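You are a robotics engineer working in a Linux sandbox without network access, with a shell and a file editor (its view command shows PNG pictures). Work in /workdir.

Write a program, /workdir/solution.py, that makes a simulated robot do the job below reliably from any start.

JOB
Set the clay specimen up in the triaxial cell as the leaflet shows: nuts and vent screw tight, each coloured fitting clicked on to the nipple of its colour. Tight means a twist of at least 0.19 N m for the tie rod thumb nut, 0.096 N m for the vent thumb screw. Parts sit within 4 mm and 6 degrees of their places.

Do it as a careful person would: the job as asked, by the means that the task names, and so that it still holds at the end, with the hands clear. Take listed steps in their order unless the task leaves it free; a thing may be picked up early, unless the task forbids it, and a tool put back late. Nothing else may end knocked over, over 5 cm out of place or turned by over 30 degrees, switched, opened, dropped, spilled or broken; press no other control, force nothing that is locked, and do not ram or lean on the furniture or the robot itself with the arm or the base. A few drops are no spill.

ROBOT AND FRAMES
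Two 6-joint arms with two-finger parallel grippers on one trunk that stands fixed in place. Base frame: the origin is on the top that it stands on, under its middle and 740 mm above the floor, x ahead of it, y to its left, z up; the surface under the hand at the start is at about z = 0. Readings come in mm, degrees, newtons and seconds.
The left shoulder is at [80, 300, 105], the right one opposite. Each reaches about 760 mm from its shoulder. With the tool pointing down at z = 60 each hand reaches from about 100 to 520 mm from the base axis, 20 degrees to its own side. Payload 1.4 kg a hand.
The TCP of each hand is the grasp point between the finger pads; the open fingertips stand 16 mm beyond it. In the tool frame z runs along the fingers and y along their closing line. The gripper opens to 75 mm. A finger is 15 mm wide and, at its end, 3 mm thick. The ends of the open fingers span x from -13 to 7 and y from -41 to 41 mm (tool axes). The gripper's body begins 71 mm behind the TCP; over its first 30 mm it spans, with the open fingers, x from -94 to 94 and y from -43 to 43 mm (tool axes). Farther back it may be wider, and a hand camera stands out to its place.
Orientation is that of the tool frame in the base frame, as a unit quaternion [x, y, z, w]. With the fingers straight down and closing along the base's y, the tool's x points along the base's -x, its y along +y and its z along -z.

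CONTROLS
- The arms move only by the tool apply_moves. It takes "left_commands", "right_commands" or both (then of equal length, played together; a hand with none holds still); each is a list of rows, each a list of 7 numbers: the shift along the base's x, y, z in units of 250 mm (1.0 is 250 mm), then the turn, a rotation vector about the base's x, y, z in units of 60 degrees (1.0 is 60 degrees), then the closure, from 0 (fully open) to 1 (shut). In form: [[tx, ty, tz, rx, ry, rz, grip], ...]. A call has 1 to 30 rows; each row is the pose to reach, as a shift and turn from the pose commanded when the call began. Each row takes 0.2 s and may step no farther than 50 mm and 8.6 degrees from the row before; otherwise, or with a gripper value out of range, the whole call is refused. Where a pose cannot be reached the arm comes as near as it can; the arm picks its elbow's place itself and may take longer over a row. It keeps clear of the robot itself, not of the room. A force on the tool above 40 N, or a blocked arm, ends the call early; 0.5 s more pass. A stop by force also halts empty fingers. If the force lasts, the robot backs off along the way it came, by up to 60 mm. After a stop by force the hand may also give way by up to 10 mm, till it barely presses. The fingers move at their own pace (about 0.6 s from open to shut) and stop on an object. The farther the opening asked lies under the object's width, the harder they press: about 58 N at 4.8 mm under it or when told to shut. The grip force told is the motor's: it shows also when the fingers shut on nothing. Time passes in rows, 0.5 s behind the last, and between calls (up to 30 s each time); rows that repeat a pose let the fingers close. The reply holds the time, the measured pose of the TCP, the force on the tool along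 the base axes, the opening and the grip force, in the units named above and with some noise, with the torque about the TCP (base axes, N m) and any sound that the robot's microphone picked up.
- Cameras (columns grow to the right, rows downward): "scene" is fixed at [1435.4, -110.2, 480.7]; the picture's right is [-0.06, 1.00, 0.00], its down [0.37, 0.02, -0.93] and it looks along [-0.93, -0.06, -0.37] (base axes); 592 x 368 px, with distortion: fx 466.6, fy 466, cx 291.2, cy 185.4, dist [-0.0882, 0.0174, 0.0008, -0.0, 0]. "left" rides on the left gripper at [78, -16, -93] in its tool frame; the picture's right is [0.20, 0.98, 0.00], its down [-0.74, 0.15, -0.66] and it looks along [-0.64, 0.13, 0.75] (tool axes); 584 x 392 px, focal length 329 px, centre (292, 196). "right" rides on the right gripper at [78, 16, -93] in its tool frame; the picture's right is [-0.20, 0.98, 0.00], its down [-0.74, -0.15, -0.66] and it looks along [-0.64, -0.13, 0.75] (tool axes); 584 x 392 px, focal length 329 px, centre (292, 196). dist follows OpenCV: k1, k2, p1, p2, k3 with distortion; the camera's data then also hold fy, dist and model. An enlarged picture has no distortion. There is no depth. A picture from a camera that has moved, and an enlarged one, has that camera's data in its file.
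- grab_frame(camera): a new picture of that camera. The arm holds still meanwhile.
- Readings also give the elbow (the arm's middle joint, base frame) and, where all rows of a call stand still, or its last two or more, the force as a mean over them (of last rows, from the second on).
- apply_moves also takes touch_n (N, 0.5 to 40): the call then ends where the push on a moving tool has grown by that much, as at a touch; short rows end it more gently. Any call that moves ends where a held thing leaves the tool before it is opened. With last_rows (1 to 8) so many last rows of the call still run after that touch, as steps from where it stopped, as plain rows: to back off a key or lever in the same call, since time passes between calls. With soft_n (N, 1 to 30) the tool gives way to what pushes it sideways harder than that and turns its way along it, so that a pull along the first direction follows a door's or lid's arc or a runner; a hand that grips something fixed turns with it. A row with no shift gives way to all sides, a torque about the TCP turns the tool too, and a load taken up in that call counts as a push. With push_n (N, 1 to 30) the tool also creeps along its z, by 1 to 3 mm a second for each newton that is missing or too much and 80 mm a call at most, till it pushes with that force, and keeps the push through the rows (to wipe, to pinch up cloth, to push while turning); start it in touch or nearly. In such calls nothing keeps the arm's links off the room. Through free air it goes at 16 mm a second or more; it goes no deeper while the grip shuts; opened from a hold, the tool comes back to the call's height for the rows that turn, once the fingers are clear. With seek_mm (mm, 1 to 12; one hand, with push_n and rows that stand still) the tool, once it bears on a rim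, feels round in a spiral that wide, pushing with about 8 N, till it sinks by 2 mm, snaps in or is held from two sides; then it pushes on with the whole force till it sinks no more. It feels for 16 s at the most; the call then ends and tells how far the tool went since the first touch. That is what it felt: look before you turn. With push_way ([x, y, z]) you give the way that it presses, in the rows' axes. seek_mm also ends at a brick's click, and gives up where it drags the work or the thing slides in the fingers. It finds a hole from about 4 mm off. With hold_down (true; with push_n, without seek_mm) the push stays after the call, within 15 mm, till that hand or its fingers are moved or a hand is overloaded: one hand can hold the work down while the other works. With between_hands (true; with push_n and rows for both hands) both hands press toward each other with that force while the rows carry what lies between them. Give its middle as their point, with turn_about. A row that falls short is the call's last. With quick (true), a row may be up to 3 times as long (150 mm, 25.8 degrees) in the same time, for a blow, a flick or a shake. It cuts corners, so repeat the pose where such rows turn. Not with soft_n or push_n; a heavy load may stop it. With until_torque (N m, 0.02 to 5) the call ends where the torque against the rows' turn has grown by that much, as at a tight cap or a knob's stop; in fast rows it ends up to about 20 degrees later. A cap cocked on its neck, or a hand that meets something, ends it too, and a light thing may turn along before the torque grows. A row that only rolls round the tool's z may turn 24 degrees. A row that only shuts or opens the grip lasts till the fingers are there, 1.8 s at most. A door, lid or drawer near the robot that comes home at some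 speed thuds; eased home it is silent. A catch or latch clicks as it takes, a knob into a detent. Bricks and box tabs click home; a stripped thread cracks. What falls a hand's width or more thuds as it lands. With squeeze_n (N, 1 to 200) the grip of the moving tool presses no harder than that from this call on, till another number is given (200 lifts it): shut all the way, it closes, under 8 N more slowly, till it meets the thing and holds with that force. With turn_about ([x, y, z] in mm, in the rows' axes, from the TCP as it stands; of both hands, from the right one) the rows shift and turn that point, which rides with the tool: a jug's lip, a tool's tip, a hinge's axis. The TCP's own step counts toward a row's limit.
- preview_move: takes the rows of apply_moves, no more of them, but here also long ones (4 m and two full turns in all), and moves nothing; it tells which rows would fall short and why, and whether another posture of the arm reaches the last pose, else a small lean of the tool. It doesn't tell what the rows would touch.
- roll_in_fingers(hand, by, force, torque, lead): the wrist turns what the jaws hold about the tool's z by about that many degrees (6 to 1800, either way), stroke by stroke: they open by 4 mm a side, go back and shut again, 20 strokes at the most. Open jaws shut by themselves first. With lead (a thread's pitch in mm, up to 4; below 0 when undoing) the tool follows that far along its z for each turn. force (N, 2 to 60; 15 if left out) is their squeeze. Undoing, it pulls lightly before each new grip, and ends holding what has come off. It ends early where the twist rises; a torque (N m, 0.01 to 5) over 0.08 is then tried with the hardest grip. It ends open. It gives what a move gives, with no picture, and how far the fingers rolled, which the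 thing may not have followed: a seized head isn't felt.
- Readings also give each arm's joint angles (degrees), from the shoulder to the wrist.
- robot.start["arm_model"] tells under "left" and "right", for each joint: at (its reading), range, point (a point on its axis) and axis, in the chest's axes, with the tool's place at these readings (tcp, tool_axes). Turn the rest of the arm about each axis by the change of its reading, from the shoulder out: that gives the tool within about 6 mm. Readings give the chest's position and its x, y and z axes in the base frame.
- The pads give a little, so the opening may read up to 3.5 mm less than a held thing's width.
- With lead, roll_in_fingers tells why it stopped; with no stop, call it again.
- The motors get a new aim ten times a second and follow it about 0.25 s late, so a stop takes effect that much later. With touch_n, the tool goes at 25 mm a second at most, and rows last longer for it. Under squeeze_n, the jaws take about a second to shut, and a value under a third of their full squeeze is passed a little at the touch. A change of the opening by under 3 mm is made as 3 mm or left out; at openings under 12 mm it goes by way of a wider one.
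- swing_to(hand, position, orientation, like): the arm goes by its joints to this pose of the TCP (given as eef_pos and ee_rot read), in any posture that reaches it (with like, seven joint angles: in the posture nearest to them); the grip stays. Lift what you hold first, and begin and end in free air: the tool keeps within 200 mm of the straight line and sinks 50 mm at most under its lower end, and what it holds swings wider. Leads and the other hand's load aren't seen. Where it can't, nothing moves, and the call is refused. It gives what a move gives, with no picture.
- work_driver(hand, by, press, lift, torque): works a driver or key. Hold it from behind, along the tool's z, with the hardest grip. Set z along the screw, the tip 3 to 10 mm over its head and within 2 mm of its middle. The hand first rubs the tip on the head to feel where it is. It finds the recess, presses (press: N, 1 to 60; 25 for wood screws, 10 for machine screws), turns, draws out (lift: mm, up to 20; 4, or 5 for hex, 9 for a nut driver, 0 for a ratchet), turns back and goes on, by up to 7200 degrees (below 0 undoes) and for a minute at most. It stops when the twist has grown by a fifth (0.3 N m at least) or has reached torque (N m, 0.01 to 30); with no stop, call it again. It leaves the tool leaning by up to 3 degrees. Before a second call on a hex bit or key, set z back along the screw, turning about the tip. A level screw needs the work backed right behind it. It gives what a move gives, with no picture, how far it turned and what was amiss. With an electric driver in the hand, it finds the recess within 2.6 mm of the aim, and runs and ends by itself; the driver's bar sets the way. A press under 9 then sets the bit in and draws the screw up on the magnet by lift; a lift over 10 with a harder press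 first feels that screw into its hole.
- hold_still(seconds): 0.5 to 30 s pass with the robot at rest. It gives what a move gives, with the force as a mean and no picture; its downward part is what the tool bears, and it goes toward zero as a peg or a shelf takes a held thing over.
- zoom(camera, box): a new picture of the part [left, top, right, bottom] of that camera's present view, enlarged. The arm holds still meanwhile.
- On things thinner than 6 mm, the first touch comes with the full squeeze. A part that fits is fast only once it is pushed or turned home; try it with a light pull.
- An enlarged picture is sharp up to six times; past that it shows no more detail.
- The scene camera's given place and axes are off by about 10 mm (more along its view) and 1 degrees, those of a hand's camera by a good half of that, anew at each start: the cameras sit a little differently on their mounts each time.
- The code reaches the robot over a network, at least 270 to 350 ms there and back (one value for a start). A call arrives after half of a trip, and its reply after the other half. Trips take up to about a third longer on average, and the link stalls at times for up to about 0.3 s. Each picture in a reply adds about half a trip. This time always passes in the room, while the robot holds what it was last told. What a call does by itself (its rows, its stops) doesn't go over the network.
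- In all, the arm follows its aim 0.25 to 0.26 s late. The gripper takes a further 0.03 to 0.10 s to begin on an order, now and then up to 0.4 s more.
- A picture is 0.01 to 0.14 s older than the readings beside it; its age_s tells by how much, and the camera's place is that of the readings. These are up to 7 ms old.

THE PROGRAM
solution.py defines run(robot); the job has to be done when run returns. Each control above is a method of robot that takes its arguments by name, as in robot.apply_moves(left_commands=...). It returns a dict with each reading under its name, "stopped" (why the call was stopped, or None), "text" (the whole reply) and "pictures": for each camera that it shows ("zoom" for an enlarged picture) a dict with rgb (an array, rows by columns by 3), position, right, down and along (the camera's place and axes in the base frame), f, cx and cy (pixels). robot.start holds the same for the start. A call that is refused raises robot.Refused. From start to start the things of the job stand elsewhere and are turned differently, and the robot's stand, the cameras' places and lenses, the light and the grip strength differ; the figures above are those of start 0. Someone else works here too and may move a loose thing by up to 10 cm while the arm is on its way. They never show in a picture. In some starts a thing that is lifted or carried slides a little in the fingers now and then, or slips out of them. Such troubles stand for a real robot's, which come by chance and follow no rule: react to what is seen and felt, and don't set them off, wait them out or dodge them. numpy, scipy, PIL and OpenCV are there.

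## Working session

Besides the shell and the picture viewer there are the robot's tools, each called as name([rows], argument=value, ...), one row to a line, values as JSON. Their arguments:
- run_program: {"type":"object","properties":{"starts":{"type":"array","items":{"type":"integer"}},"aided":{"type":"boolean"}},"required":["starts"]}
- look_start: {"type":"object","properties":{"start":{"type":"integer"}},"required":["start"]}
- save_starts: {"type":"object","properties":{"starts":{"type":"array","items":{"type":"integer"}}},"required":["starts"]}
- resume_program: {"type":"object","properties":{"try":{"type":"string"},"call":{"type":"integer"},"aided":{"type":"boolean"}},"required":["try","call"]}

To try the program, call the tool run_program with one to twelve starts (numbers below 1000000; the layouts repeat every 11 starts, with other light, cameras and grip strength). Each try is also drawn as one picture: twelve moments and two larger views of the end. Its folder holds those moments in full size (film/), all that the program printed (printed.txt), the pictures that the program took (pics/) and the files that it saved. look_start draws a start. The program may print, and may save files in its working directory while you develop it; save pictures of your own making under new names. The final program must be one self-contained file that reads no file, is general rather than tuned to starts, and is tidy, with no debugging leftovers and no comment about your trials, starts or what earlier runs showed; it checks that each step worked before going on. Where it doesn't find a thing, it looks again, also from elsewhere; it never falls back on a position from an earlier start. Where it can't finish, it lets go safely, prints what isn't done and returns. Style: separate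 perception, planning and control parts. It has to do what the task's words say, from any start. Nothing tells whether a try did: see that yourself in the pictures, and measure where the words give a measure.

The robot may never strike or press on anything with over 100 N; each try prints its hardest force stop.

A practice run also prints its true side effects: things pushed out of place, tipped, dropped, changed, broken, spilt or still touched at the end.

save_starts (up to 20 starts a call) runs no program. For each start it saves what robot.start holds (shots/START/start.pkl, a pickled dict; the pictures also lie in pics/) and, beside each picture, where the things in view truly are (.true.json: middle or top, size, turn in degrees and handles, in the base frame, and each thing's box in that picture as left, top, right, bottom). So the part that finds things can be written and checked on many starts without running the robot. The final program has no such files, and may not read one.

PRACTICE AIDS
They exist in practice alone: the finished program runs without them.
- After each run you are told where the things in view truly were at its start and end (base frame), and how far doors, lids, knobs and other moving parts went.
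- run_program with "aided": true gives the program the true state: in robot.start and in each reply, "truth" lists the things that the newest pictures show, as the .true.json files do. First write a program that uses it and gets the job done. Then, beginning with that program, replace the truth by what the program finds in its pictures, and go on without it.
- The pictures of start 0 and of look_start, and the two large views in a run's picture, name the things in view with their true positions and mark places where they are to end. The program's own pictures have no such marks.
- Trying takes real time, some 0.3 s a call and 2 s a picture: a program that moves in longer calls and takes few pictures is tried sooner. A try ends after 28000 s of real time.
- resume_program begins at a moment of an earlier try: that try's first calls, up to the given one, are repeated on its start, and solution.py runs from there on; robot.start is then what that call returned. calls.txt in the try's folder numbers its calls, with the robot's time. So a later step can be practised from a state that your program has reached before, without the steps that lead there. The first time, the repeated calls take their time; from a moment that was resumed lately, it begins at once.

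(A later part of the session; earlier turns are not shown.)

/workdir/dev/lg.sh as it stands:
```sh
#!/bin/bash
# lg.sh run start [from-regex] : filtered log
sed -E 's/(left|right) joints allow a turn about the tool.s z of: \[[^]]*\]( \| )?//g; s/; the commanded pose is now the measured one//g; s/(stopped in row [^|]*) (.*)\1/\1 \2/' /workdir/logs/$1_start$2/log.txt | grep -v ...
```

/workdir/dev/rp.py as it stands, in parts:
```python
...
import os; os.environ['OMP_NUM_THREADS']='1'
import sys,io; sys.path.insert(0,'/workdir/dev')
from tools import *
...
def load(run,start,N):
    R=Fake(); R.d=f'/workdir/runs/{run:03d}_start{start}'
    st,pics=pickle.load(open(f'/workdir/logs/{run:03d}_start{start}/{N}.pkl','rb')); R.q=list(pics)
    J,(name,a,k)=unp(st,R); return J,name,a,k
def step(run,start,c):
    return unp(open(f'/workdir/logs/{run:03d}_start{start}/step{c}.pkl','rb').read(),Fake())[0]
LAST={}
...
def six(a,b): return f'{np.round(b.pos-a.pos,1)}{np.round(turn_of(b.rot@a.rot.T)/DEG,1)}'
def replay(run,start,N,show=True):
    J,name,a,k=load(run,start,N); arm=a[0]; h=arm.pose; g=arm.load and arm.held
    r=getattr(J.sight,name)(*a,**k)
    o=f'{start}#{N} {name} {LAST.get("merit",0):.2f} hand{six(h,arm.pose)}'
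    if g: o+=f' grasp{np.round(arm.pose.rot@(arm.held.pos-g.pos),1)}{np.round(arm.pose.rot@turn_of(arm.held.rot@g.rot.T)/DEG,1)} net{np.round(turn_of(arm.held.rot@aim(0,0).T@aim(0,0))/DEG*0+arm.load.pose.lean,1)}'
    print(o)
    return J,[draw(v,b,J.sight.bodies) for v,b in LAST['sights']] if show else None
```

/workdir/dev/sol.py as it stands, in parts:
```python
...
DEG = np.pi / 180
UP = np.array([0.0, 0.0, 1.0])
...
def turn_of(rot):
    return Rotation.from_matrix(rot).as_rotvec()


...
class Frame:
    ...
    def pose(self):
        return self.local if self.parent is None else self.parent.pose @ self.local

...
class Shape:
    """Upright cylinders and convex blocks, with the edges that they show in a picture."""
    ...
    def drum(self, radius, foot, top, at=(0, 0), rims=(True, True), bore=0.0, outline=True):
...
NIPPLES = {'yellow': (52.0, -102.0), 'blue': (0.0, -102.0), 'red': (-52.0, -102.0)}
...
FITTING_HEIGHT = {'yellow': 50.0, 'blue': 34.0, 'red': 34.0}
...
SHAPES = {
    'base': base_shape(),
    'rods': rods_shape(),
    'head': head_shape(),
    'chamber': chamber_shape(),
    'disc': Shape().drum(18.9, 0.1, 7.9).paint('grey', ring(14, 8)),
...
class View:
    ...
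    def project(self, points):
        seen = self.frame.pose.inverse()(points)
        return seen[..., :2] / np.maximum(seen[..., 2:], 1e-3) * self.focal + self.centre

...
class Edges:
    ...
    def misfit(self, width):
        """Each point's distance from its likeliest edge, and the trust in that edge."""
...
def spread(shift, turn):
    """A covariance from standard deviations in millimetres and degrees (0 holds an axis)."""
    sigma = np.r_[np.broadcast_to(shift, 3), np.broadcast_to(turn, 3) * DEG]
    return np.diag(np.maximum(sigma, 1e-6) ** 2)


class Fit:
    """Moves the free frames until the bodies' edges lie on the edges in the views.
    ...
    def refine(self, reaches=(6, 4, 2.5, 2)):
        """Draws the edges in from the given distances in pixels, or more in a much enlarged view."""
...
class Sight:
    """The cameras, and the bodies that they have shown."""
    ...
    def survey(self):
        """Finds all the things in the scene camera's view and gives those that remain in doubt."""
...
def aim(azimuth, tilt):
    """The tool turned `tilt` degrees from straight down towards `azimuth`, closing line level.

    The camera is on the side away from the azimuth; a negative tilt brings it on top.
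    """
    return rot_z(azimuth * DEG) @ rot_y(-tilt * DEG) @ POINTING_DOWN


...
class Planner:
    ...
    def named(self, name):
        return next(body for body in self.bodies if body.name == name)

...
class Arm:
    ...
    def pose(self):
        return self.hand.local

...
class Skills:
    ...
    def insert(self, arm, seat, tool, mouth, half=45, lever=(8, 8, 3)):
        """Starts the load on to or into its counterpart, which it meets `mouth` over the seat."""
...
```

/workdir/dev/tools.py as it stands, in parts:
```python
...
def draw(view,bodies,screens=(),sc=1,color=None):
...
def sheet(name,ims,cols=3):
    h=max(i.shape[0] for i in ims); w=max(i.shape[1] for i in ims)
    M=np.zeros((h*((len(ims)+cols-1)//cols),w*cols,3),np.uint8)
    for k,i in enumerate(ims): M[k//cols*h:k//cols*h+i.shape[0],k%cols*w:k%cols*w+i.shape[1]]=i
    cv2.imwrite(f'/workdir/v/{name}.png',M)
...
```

```bash
cd /workdir; sed -n 160,232p src/a_geometry.py; cat > /tmp/a.py <<'EOF'
import sys; sys.path.insert(0,'/workdir/dev')
from rp import *
ims=[]
for s,n in ((26,7),(26,12),(26,16)):
    J,i=replay(62,s,n); b=LAST['sights'][0]
    v=b[0]; t=[x for x in LAST['free'] if getattr(x,'name','') in NIPPLES and True][-1]
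    nm={7:'blue',12:'yellow',16:'yellow'}[n]; t=J.plan.named(nm)
    im=draw(v,[t],(),3); p=(v.project(t.middle)*3).astype(int); y0=max(p[1]-380,0); x0=max(p[0]-260,0)
    ims.append(im[y0:y0+760,x0:x0+520])
sheet('a',ims,3)
EOF
python3 /tmp/a.py
```

```text
class Shape:
    """Upright cylinders and convex blocks, with the edges that they show in a picture."""

    def __init__(self, opaque=True, turns=False):
        self.opaque = opaque
        self.turns = turns  # whether a turn about the vertical shows
        self.drums = []   # cylinders: x, y, radius, foot, top, bore
        self.blocks = []  # convex solids: rows of plane equations
        self.rims = []    # level circles: x, y, radius, height
        self.walls = []   # outlines of cylinders: x, y, radius, foot, top
        self.lines = []   # straight edges: both ends
        self.corners = []  # the blocks' corner points
        self.patches = []  # a colour and points that show it

    def paint(self, colour, points):
        self.patches.append((colour, np.array(points, float)))
        return self

    def drum(self, radius, foot, top, at=(0, 0), rims=(True, True), bore=0.0, outline=True):
        self.drums.append((*at, radius, foot, top, bore))
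        if outline:
            self.walls.append((*at, radius, foot, top))
        for height, shown in zip((foot, top), rims):
            if shown:
                self.rim(radius, height, at)
        return self

    def rim(self, radius, height, at=(0, 0)):
        self.rims.append((*at, radius, height))
        return self

    def block(self, corners):
        planes = ConvexHull(corners).equations
        self.blocks.append(np.unique(planes.round(5), axis=0))
        self.corners.append(np.array(corners, float))
        self.turns = True
        return self

    def box(self, low, high, edges=True):
        corners = np.array([[x, y, z] for z in (low[2], high[2]) for x, y in (
            (low[0], low[1]), (high[0], low[1]), (high[0], high[1]), (low[0], high[1]))], float)
        if edges:
            self.lines += [(corners[4 + i], corners[4 + (i + 1) % 4]) for i in range(4)]
        return self.block(corners)

    def edge_points(self, eye, focal, spacing):
        """Points about `spacing` pixels apart on the edges, with tangents and edge numbers."""
        points, tangents = [], []

        def count(length, middle, least, most):
            return int(np.clip(length * focal / max(norm(middle - eye), 20) / spacing, least, most))

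        for x, y, radius, z in self.rims:
            n = count(2 * np.pi * radius, np.array([x, y, z]), 8, 120)
            angle = np.arange(n) * 2 * np.pi / n
            cos, sin = np.cos(angle), np.sin(angle)
            points.append(np.c_[x + radius * cos, y + radius * sin, np.full(n, z)])
            tangents.append(np.c_[-sin, cos, np.zeros(n)])
        lines = list(self.lines)
        for x, y, radius, foot, top in self.walls:
            way = eye - (x, y, eye[2])
            half = np.arccos(min(1.0, radius / max(norm(way), 1e-6)))
            for side in (-1, 1):
                at = radius * heading(bearing(way) + side * half) + (x, y, 0)
                lines.append((at + foot * UP, at + top * UP))
        for a, b in lines:
            n = count(norm(b - a), (a + b) / 2, 1, 80)
            points.append(a + np.outer((np.arange(n) + 0.5) / n, b - a))
            tangents.append(np.tile(unit(b - a), (n, 1)))
        numbers = np.concatenate([np.full(len(p), i) for i, p in enumerate(points)])
        return np.vstack(points), np.vstack(tangents), numbers

    def hides(self, eye, points, grow):
26#7 look 0.86 hand[ 2.8 -0.4  0.4][ 0.3  0.1 -0.3]
26#12 look 0.87 hand[ 1.4 -2.2 -0.5][ 0.1 -0.4  0.1]
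26#16 look 0.98 hand[0.1 0.8 0.2][ 0.3  0.2 -0.1]
```

View /workdir/v/a.png

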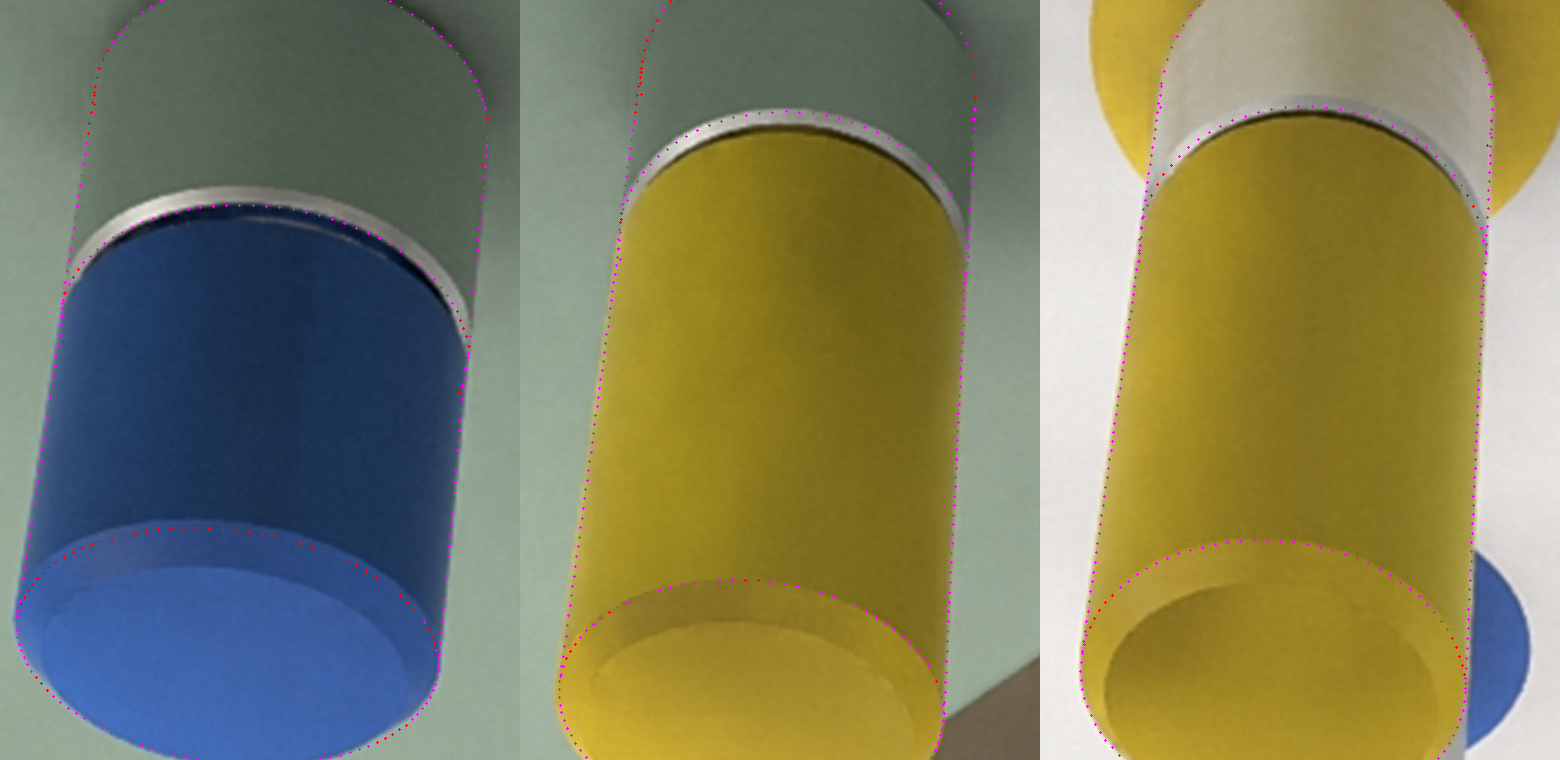

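```bash
cd /workdir; cat > /tmp/c.py <<'EOF'
import sys; sys.path.insert(0,'/workdir/dev')
from rp import *
import io,contextlib
S=[]
for s in (26,29):
  for n in range(2,17):
    J,name,a,k=load(62,s,n)
    with contextlib.redirect_stdout(io.StringIO()): J,_=replay(62,s,n,False)
    arm=J.left; t=arm.load or [x for x in LAST['free'] if getattr(x,'name','') in NIPPLES and x.name==('red','blue','yellow')[(n-2)//5]][0]
    v=LAST['sights'][0][0]; v.maps={}; v.__dict__.pop('slants',None)
    S.append((v,t,t.local,arm.load is not None,arm))
def shape(c,p):
    r1,z0,z1,r2,z2,d3,r3,d4=p; H=FITTING_HEIGHT[c]
    sh=Shape().drum(r1,z0,z1).drum(r2,z2,H-d3).drum(r3,H-d3,H-d4,rims=(False,True),outline=False)
    return sh
def cost(p,show=False):
    tot=0
    for v,t,l,held,arm in S:
        t.local=l; t.shape=shape(t.name,p) if p is not None else SHAPES[t.name]
        f=Fit([(v,[t])],{t:spread(2,(4,4,0)) if held else spread((2.5,2.5,1.5),0)}).refine((3,2,2))
        e=f.edges[0]; tr=e.misfit(1.0)[1]; tot+=tr.mean()
        if show and held: print(t.name,(turn_of(t.local.rot@l.rot.T)/DEG).round(1),(turn_of(arm.held.rot.T@aim(0,0).T)*0).size and round(float(np.arccos(-arm.held.rot[2,2])/DEG),1),end=' | ')
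    return tot/len(S)
print('old',cost(None,True))
p=np.array([10.45,0.2,14.0,10.3,15.5,1.6,8.8,0.0]); c=cost(p); print(c)
for st in (0.4,0.2,0.1):
  for rep in range(2):
    for i in (0,2,3,4,5,6,7):
        for d in (st,-st):
            q=p.copy(); q[i]+=d*(0.5 if i in(0,3) else 1); cq=cost(q)
            if cq>c: p,c=q,cq; break
  print(p,c,flush=True)
cost(p,True)
EOF
timeout 550 python3 /tmp/c.py; grep close_on logs/062_start2[69]/log.txt
```

```text
red [-0.1 -0.  -0. ] 34.2 | red [-0.1  0.   0. ] 41.3 | red [-0.6  1.4  0. ] 45.5 | blue [ 0. -0. -0.] 25.6 | blue [0. 0. 0.] 25.6 | blue [-0.3 -1.1 -0. ] 25.5 | yellow [ 0. -0.  0.] 18.0 | yellow [ 0. -0. -0.] 17.9 | yellow [-0.1 -1.4  0. ] 18.7 | red [ 0.1 -0.   0. ] 33.2 | red [-0.  0.  0.] 38.1 | red [ 0.5 -1.3  0. ] 38.0 | blue [ 0. -0. -0.] 25.8 | blue [ 0. -0.  0.] 25.9 | blue [-0.2 -1.8 -0. ] 25.5 | yellow [ 0. -0. -0.] 17.8 | yellow [ 0. -0.  0.] 17.6 | yellow [ 0.6 -2.5 -0. ] 18.4 | old 0.5892277369991171
0.47862381421259503
[10.45  0.2  14.4  10.5  15.5   1.2   8.8   0.  ] 0.5261350636666374
[10.55  0.2  14.4  10.5  15.3   1.4   8.8   0.  ] 0.5838520133301692
[10.55  0.2  14.4  10.5  15.4   1.4   8.9   0.  ] 0.5986208411485426
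red [0.9 1.3 0. ] 35.5 | red [-2.7  2.8  0. ] 44.2 | red [-2.1  0.3  0. ] 44.4 | blue [-0.1  2.1  0. ] 27.7 | blue [-0.1  2.1  0. ] 27.7 | blue [-0.3  0.7 -0. ] 27.2 | yellow [0.  1.3 0. ] 19.3 | yellow [-0.1  1.4  0. ] 19.3 | yellow [-0.1 -0.7 -0. ] 19.4 | red [-0.4  3.2 -0. ] 36.4 | red [-1.9  0.2  0. ] 38.3 | red [-2.1  1.4  0. ] 40.8 | blue [-0.3  2.4  0. ] 28.3 | blue [-0.4  2.5  0. ] 28.3 | blue [-0.4  0.5 -0. ] 27.8 | yellow [-0.2  1.5  0. ] 19.4 | yellow [-0.3  1.6  0. ] 19.2 | yellow [ 0.5 -1.7 -0. ] 19.2 | logs/062_start26/log.txt:  close_on red az-24 t40 True
logs/062_start26/log.txt:  close_on blue az-30 t28 True
logs/062_start26/log.txt:  close_on yellow az-18 t20 True
logs/062_start29/log.txt:  close_on red az-18 t36 True
logs/062_start29/log.txt:  close_on blue az-24 t28 True
logs/062_start29/log.txt:  close_on yellow az-24 t20 True
```

```bash
cd /workdir; cat > /tmp/a.py <<'EOF'
import sys; sys.path.insert(0,'/workdir/dev')
from rp import *
ims=[]
for s,n in ((111,3),(111,4),(120,4),(230,4),(223,5)):
    J,i=replay(62,s,n); ims+=i
sheet('a',ims,3)
EOF
python3 /tmp/a.py
```

```text
111#3 in_hand 0.85 hand[0. 0. 0.][0. 0. 0.] grasp[ 0.2 -2.6  1.2][-0.6 -0.6 -0.4] net[0. 0. 0.]
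111#4 in_hand 0.81 hand[0. 0. 0.][0. 0. 0.] grasp[13.3 11.7  5.7][ 5.  -5.6  0.2] net[0.1 0.1 0.1]
120#4 in_hand 0.93 hand[0. 0. 0.][0. 0. 0.] grasp[13.  -2.3  3.5][-1.5 -3.4  1.7] net[0.1 0.1 0.1]
230#4 in_hand 0.81 hand[0. 0. 0.][0. 0. 0.] grasp[ 5.5  6.5 -2.6][ 3.  -2.8 -0.2] net[0.1 0.1 0.1]
223#5 look 0.91 hand[-14.6   3.   -2.4][0.2 0.3 0.2] grasp[ 0.  -0.1  0. ][-0.  -0.   0.1] net[0. 0. 0.]
```

View /workdir/v/a.png

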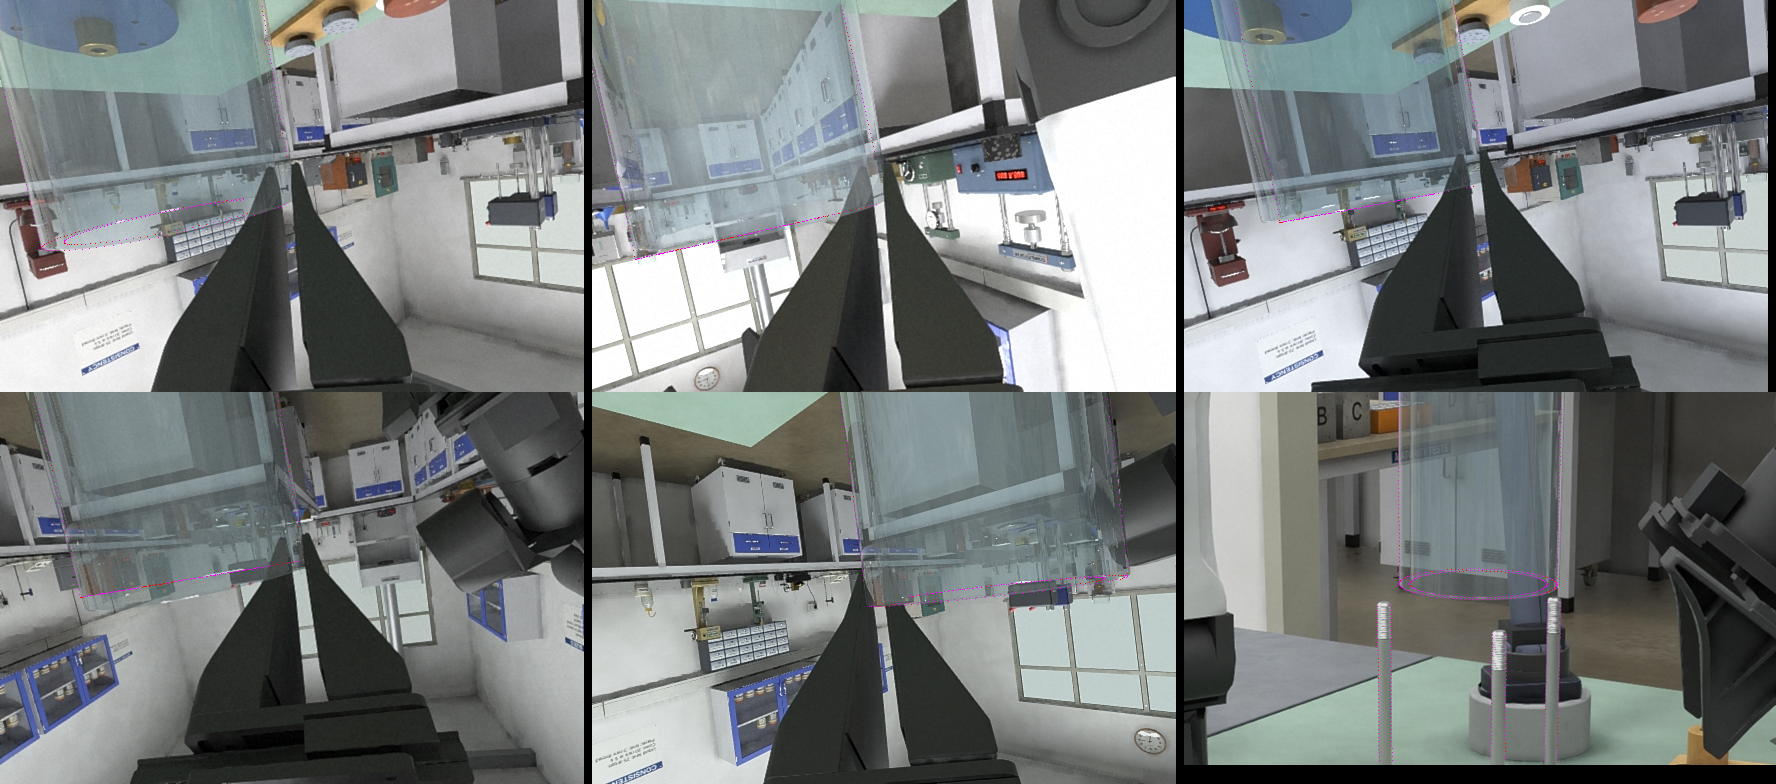

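```bash
cd /workdir; for s in 110 119; do W=190 dev/lg.sh 062 $s "## park" | grep -E "##|FEEL|!!!|call|False|search|press 2|slide|close_on|\[0\.[0-7][0-9]?\]|hand\[ ?-?([4-9]|[0-9][0-9])\.|grasp\[[^]]*[3-9]\.|grasp\[[^]]*\]\[[^]]*[3-9]\." | sed -E 's/ F\[.*//; s/ try0//; s/ real.*//'; done
```

```text
## park('chamber',) t87 c51
  close_on chamber az6 t55 True
  in_hand#4 c64 True [0.86] 0s grasp[2.2 5.6 2.3][ 3.  -1.8 -0.4]
  press 2.0 miss[2.4 6.  5.1]
  !!! the chamber does not go down on its seat park>stand>lower>bear_down 
## park('chamber',) try1 t132 c73
  press 2.0 miss[1.8 3.5 3.4]
## park('specimen',) t150 c88
  close_on specimen az12 t55 True
  press 2.0 miss[1.  1.4 1.1]
## park_pad() t198 c112
  close_on pad az12 t46 True
  press 2.0 miss[1.8 1.6 1.1]
## pile_disc(38.0,) t247 c139
  slide 0.68 az24 t47 [ 719. -229.],146->[ 620.8 -256. ],158
  close_on rest az24 t47 True
  look#13 c158 True [0.79] 1s hand[-2.  -1.  -0.6][-0.1 -0.1 -0.2] rest[-0.5 -1.5  0. ]1
  close_on disc az6 t43 True
  press 2.0 miss[ 0.2 -0.1  0.2]
## pile('specimen', 46.0) t359 c214
  close_on specimen az48 t47 True
  press 2.0 miss[0.9 0.8 0.8]
## pile_disc(122.0,) t444 c272
  close_on disc az6 t49 True
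  in_hand#28 c284 True [0.79] 0s grasp[ 1.  -0.5 -0.2][-0.3 -0.3  0. ]
  press 2.0 miss[1.  0.3 1.1]
## pile('pad', 130.0) t525 c329
  close_on pad az-12 t43 True
  press 2.0 miss[ 1.4 -0.1  0.3]
## return_rest() t595 c385
  slide 0.77 az36 t47 [ 621.5 -256.3],158->[ 719. -229.],146
  close_on rest az36 t47 True
## end t634 c405
## park('chamber',) t88 c51
  close_on chamber az6 t55 True
  in_hand#3 c62 True [0.79] 0s grasp[-2.  -2.   0.5][-0.7 -0.5 -1. ]
  in_hand#4 c65 True [0.79] 0s grasp[-0.7  0.5 -0.2][ 0.3  0.1 -0.2]
  press 2.0 miss[ 0.2  0.7 -0.2]
## park('specimen',) t139 c80
  look#5 c85 True [0.73] 1s hand[0.4 1.  1.3][ 0.2 -0.2 -0.1] specimen[ 0.3 -0.1  0. ]-0E[-4.8  0.2 -0. ]
  close_on specimen az36 t55 True
  press 2.0 miss[-1.3 -0.3 -0.6]
## park_pad() t182 c109
  close_on pad az12 t52 True
  press 2.0 miss[0.7 0.4 1. ]
## pile_disc(38.0,) t232 c140
  slide 0.19 az12 t52 [ 751.8 -223.1],128->[ 620.7 -220.9],152
  close_on rest az12 t52 True
  look#12 c158 True [0.68] 1s hand[-1.1 -0.9 -0.9][-0.2 -0.2  0.1] rest[-2.1 -0.3  0. ]0
  close_on disc az6 t43 True
  press 2.0 miss[1.2 0.6 1. ]
## pile('specimen', 46.0) t344 c215
  close_on specimen az36 t47 True
  press 2.0 miss[-0.  -0.2  1.1]
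## pile_disc(122.0,) t422 c269
  look#25 c274 True [0.73] 1s hand[0.5 0.9 2.2][ 0.1  0.2 -0.1] disc[ 0.9 -1.4  0.7]-1E[-4.7  0.5  0.7]
  close_on disc az6 t49 True
  in_hand#27 c284 True [0.96] 0s grasp[ 3.6 -0.5 -0.5][-0.2 -0.9  0. ]
  press 2.0 miss[ 0.5 -0.   0.7]
## pile('pad', 130.0) t507 c330
  close_on pad az-6 t43 True
  press 2.0 miss[ 0.7 -0.3  0.6]
## return_rest() t581 c389
  slide 0.53 az36 t49 [ 620.2 -219.4],152->[ 721.9 -226.5],128
  close_on rest az36 t49 True
## end t623 c410
```

```bash
cd /workdir; cat > /tmp/b.py <<'EOF'
import sys; sys.path.insert(0,'/workdir/dev')
from rp import *
for s,c in ((110,51),(110,139),(119,51)):
    J=step(62,s,c); r=J.plan.named('rest'); print(s,c,J.rest_home.pos,J.rest_home.yaw/DEG,r.pose.pos)
import glob
for l in (0,9):
  for t in json.load(open(glob.glob(f'/workdir/shots/{l}/**/*scene*.true.json',recursive=True)[0])):
    if any(k in t['name'] for k in ('rest','pad','disc')): print(l,t['name'],t['centre'],t['size'],t['yaw'])
EOF
python3 /tmp/b.py; W=190 dev/lg.sh 062 110 "## park_pad" "## pile\(" | grep -vE "^  at" | cut -c1-170
```

```text
110 51 [ 719.   -229.01   -0.  ] 145.62055991044826 [ 719.   -229.01   -0.  ]
110 139 [ 719.   -229.01   -0.  ] 145.62055991044826 [ 718.95 -228.97   -0.  ]
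119 51 [ 751.75 -223.18    0.  ] 128.41484213863302 [ 751.75 -223.18    0.  ]Traceback (most recent call last):
  File "/tmp/b.py", line 8, in <module>
    if any(k in t['name'] for k in ('rest','pad','disc')): print(l,t['name'],t['centre'],t['size'],t['yaw'])
       ~~~^^^^^^^^^^^^^^^^^^^^^^^^^^^^^^^^^^^^^^^^^^^^^^^
  File "/tmp/b.py", line 8, in <genexpr>
    if any(k in t['name'] for k in ('rest','pad','disc')): print(l,t['name'],t['centre'],t['size'],t['yaw'])
                ~^^^^^^^^
TypeError: string indices must be integers, not 'str'
sed: -e expression #1, char 25: Unmatched ( or \(
```

```bash
cd /workdir; python3 - <<'EOF'
import json,glob
for l in range(11):
  d=json.load(open(glob.glob(f'/workdir/shots/{l}/**/*scene*.true.json',recursive=True)[0]))
  if l==0: print(list(d.keys()))
  d=d.get('things',d)
  print(l,[(t['name'][:12],t['centre'][:2],t['yaw']) for t in d if any(k in t['name'] for k in ('rest','pad'))])
EOF
grep -E "pad|disc" logs/062_start110/log.txt | grep -E "look#(7|8|9|1[0-5]) " | cut -c1-170
```

```text
['time_s', 'things']
0 [('loading pad', [675.0, -169.0], 145.0)]
1 [('loading pad', [674.0, -125.0], 143.0)]
2 [('loading pad', [708.0, -152.0], 120.0)]
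3 [('loading pad', [710.0, -190.0], 117.0)]
4 [('loading pad', [639.0, -153.0], 140.0)]
5 [('loading pad', [667.0, -154.0], 133.0)]
6 [('loading pad', [664.0, -122.0], 134.0)]
7 [('loading pad', [687.0, -205.0], 144.0)]
8 [('loading pad', [710.0, -150.0], 108.0)]
9 [('loading pad', [714.0, -169.0], 129.0)]
10 [('loading pad', [729.0, -154.0], 128.0)]
  look#9 c117 True [0.98] 1s hand[ 1.1 -1.9  1.2][ 0.2 -0.1  0. ] pad[-0.9  0.1  0.2]1E[-14.5 -20.4   0.2]
  look#14 c163 True [0.92] 1s hand[-2.  -0.3 -0.1][ 0.3 -1.   0.2] disc[-1.5  0.4 -0.3]-0E[-14.8 -21.4  -0.3]
```

```bash
cd /workdir; grep -h "survey" logs/062_*/log.txt | sed -E 's/specimenE\[[^]]*\]//; s/blueE\[[^]]*\]//' | cut -c1-230
```

```text
  survey#1 c12  [] 11s doubtful [] headE[-10.4 -21.5  -0.5]  baseE[-13.6 -23.9  -0. ] yellowE[-16.7 -26.1   0. ] redE[-16.8 -25.9  -0. ]  chamberE[-12.1 -23.3   0. ]
  survey#1 c12  [] 10s doubtful [] headE[-5.9 -4.8 -0.5]  baseE[-5.4 -3.  -0. ] yellowE[-2.8 -3.9 -0. ] redE[-2.4 -3.4 -0. ]  chamberE[-6.6 -3.1  0. ]
  survey#1 c12  [] 11s doubtful [] headE[-6.7 -0.6 -0.5]  baseE[-3.6  0.  -0. ] yellowE[-3.5  0.1  0. ] redE[-3.  -0.3  0. ]  chamberE[-7.4  0.1  0. ]
  survey#1 c12  [] 14s doubtful ['head'] headE[-32.   21.8  -0.5]  baseE[ 5.1 -2.2 -0. ] yellowE[ 6.3 -2.5  0. ] redE[ 7.5 -2.7 -0. ]  chamberE[ 2.8 -0.9  0. ]
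  survey#1 c12  [] 10s doubtful [] headE[-5.9 -2.1 -0.5]  baseE[-3.3 -0.7 -0. ] yellowE[-0.7 -0.6 -0. ] redE[-0.2 -1.3 -0. ]  chamberE[-5.9 -0.5  0. ]
  survey#1 c12  [] 14s doubtful ['chamber'] headE[-2.5  1.8 -0.5]  baseE[-2.7  2.3 -0. ] yellow redE[-2.2  1.9 -0. ]  chamberE[-3.5  1.7  0. ]
  survey#1 c12  [] 11s doubtful [] headE[-0.7  3.7 -0.5]  baseE[-1.6  2.7 -0. ] yellow redE[-2.4  1.6 -0. ]  chamberE[-1.4  3.9  0. ]
  survey#1 c12  [] 9s doubtful [] headE[-7.4 -5.6 -0.5]  baseE[-3.5 -3.2 -0. ] yellowE[ 0.  -3.9 -0. ] redE[ 1.5 -3.3 -0. ]  chamberE[-7.4 -3.7 -0. ]
  survey#1 c12  [] 9s doubtful [] headE[-9.2 -4.  -0.5]  baseE[-4.4 -2.2 -0. ] yellowE[-1.2 -1.7 -0. ] redE[-1.  -1.4 -0. ]  chamberE[-7.9 -2.4  0. ]
  survey#1 c12  [] 11s doubtful [] headE[-5.4 -1.3 -0.5]  baseE[-2.8 -0.3 -0. ] yellowE[-2.  -0.1 -0. ] redE[-0.9 -0.4 -0. ]  chamberE[-4.5  0.4 -0. ]
```

```bash
cd /workdir; cat > /tmp/a.py <<'EOF'
import sys; sys.path.insert(0,'/workdir/dev')
from rp import *
ims=[]
pn=Sight.panorama
def pan(s): s.v=pn(s); return s.v
Sight.panorama=pan
for s in (110,120,221):
    J,name,a,k=load(62,s,1); S=J.sight; g=S.camera.pose; d=S.survey(); print([b.name for b in d],six(g,S.camera.pose))
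    v=S.v; im=draw(v,S.bodies); t=J.plan.named({110:'trunk',120:'head',221:'chamber'}[s]); p=v.project(t.pose.pos+30*UP).astype(int)
    ims.append(cv2.resize(im[max(p[1]-130,0):p[1]+110,max(p[0]-150,0):p[0]+150],None,fx=2,fy=2))
sheet('a',ims,3)
EOF
python3 /tmp/a.py; grep -A3 -E "search#2" logs/062_start120/log.txt logs/062_start221/log.txt | cut -c1-200
```

```text
[] [-3.4  1.1 12.5][ 0.  -0.5 -0.1]
['head'] [-0.4  4.4 -3.6][-1.2 -1.1 -0.6]
['chamber'] [13.4 -3.2 21.1][-0.2 -0.6  0.1]
logs/062_start120/log.txt:  search#2 c66 True [0.87] 2s head[ 35.7 -23.7   0. ]-131E[ 3.7 -2.  -0.5]
logs/062_start120/log.txt-## park('chamber',) try0 t95 c66 real160
logs/062_start120/log.txt-  call67 t105  right joints allow a turn about the tool's z of: [120.0, -120.0]
logs/062_start120/log.txt-  call68 t107  right joints allow a turn about the tool's z of: [120.0, -120.0]
--
logs/062_start221/log.txt:  search#2 c66 True [0.96] 3s chamber[0.5 0.4 0. ]0E[-3.   2.1  0. ]
logs/062_start221/log.txt-## set_chamber() try0 t98 c66 real136
logs/062_start221/log.txt-  call67 t109  right joints allow a turn about the tool's z of: [120.0, -120.0]
logs/062_start221/log.txt-  call68 t112  right joints allow a turn about the tool's z of: [110.0, -120.0]
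```

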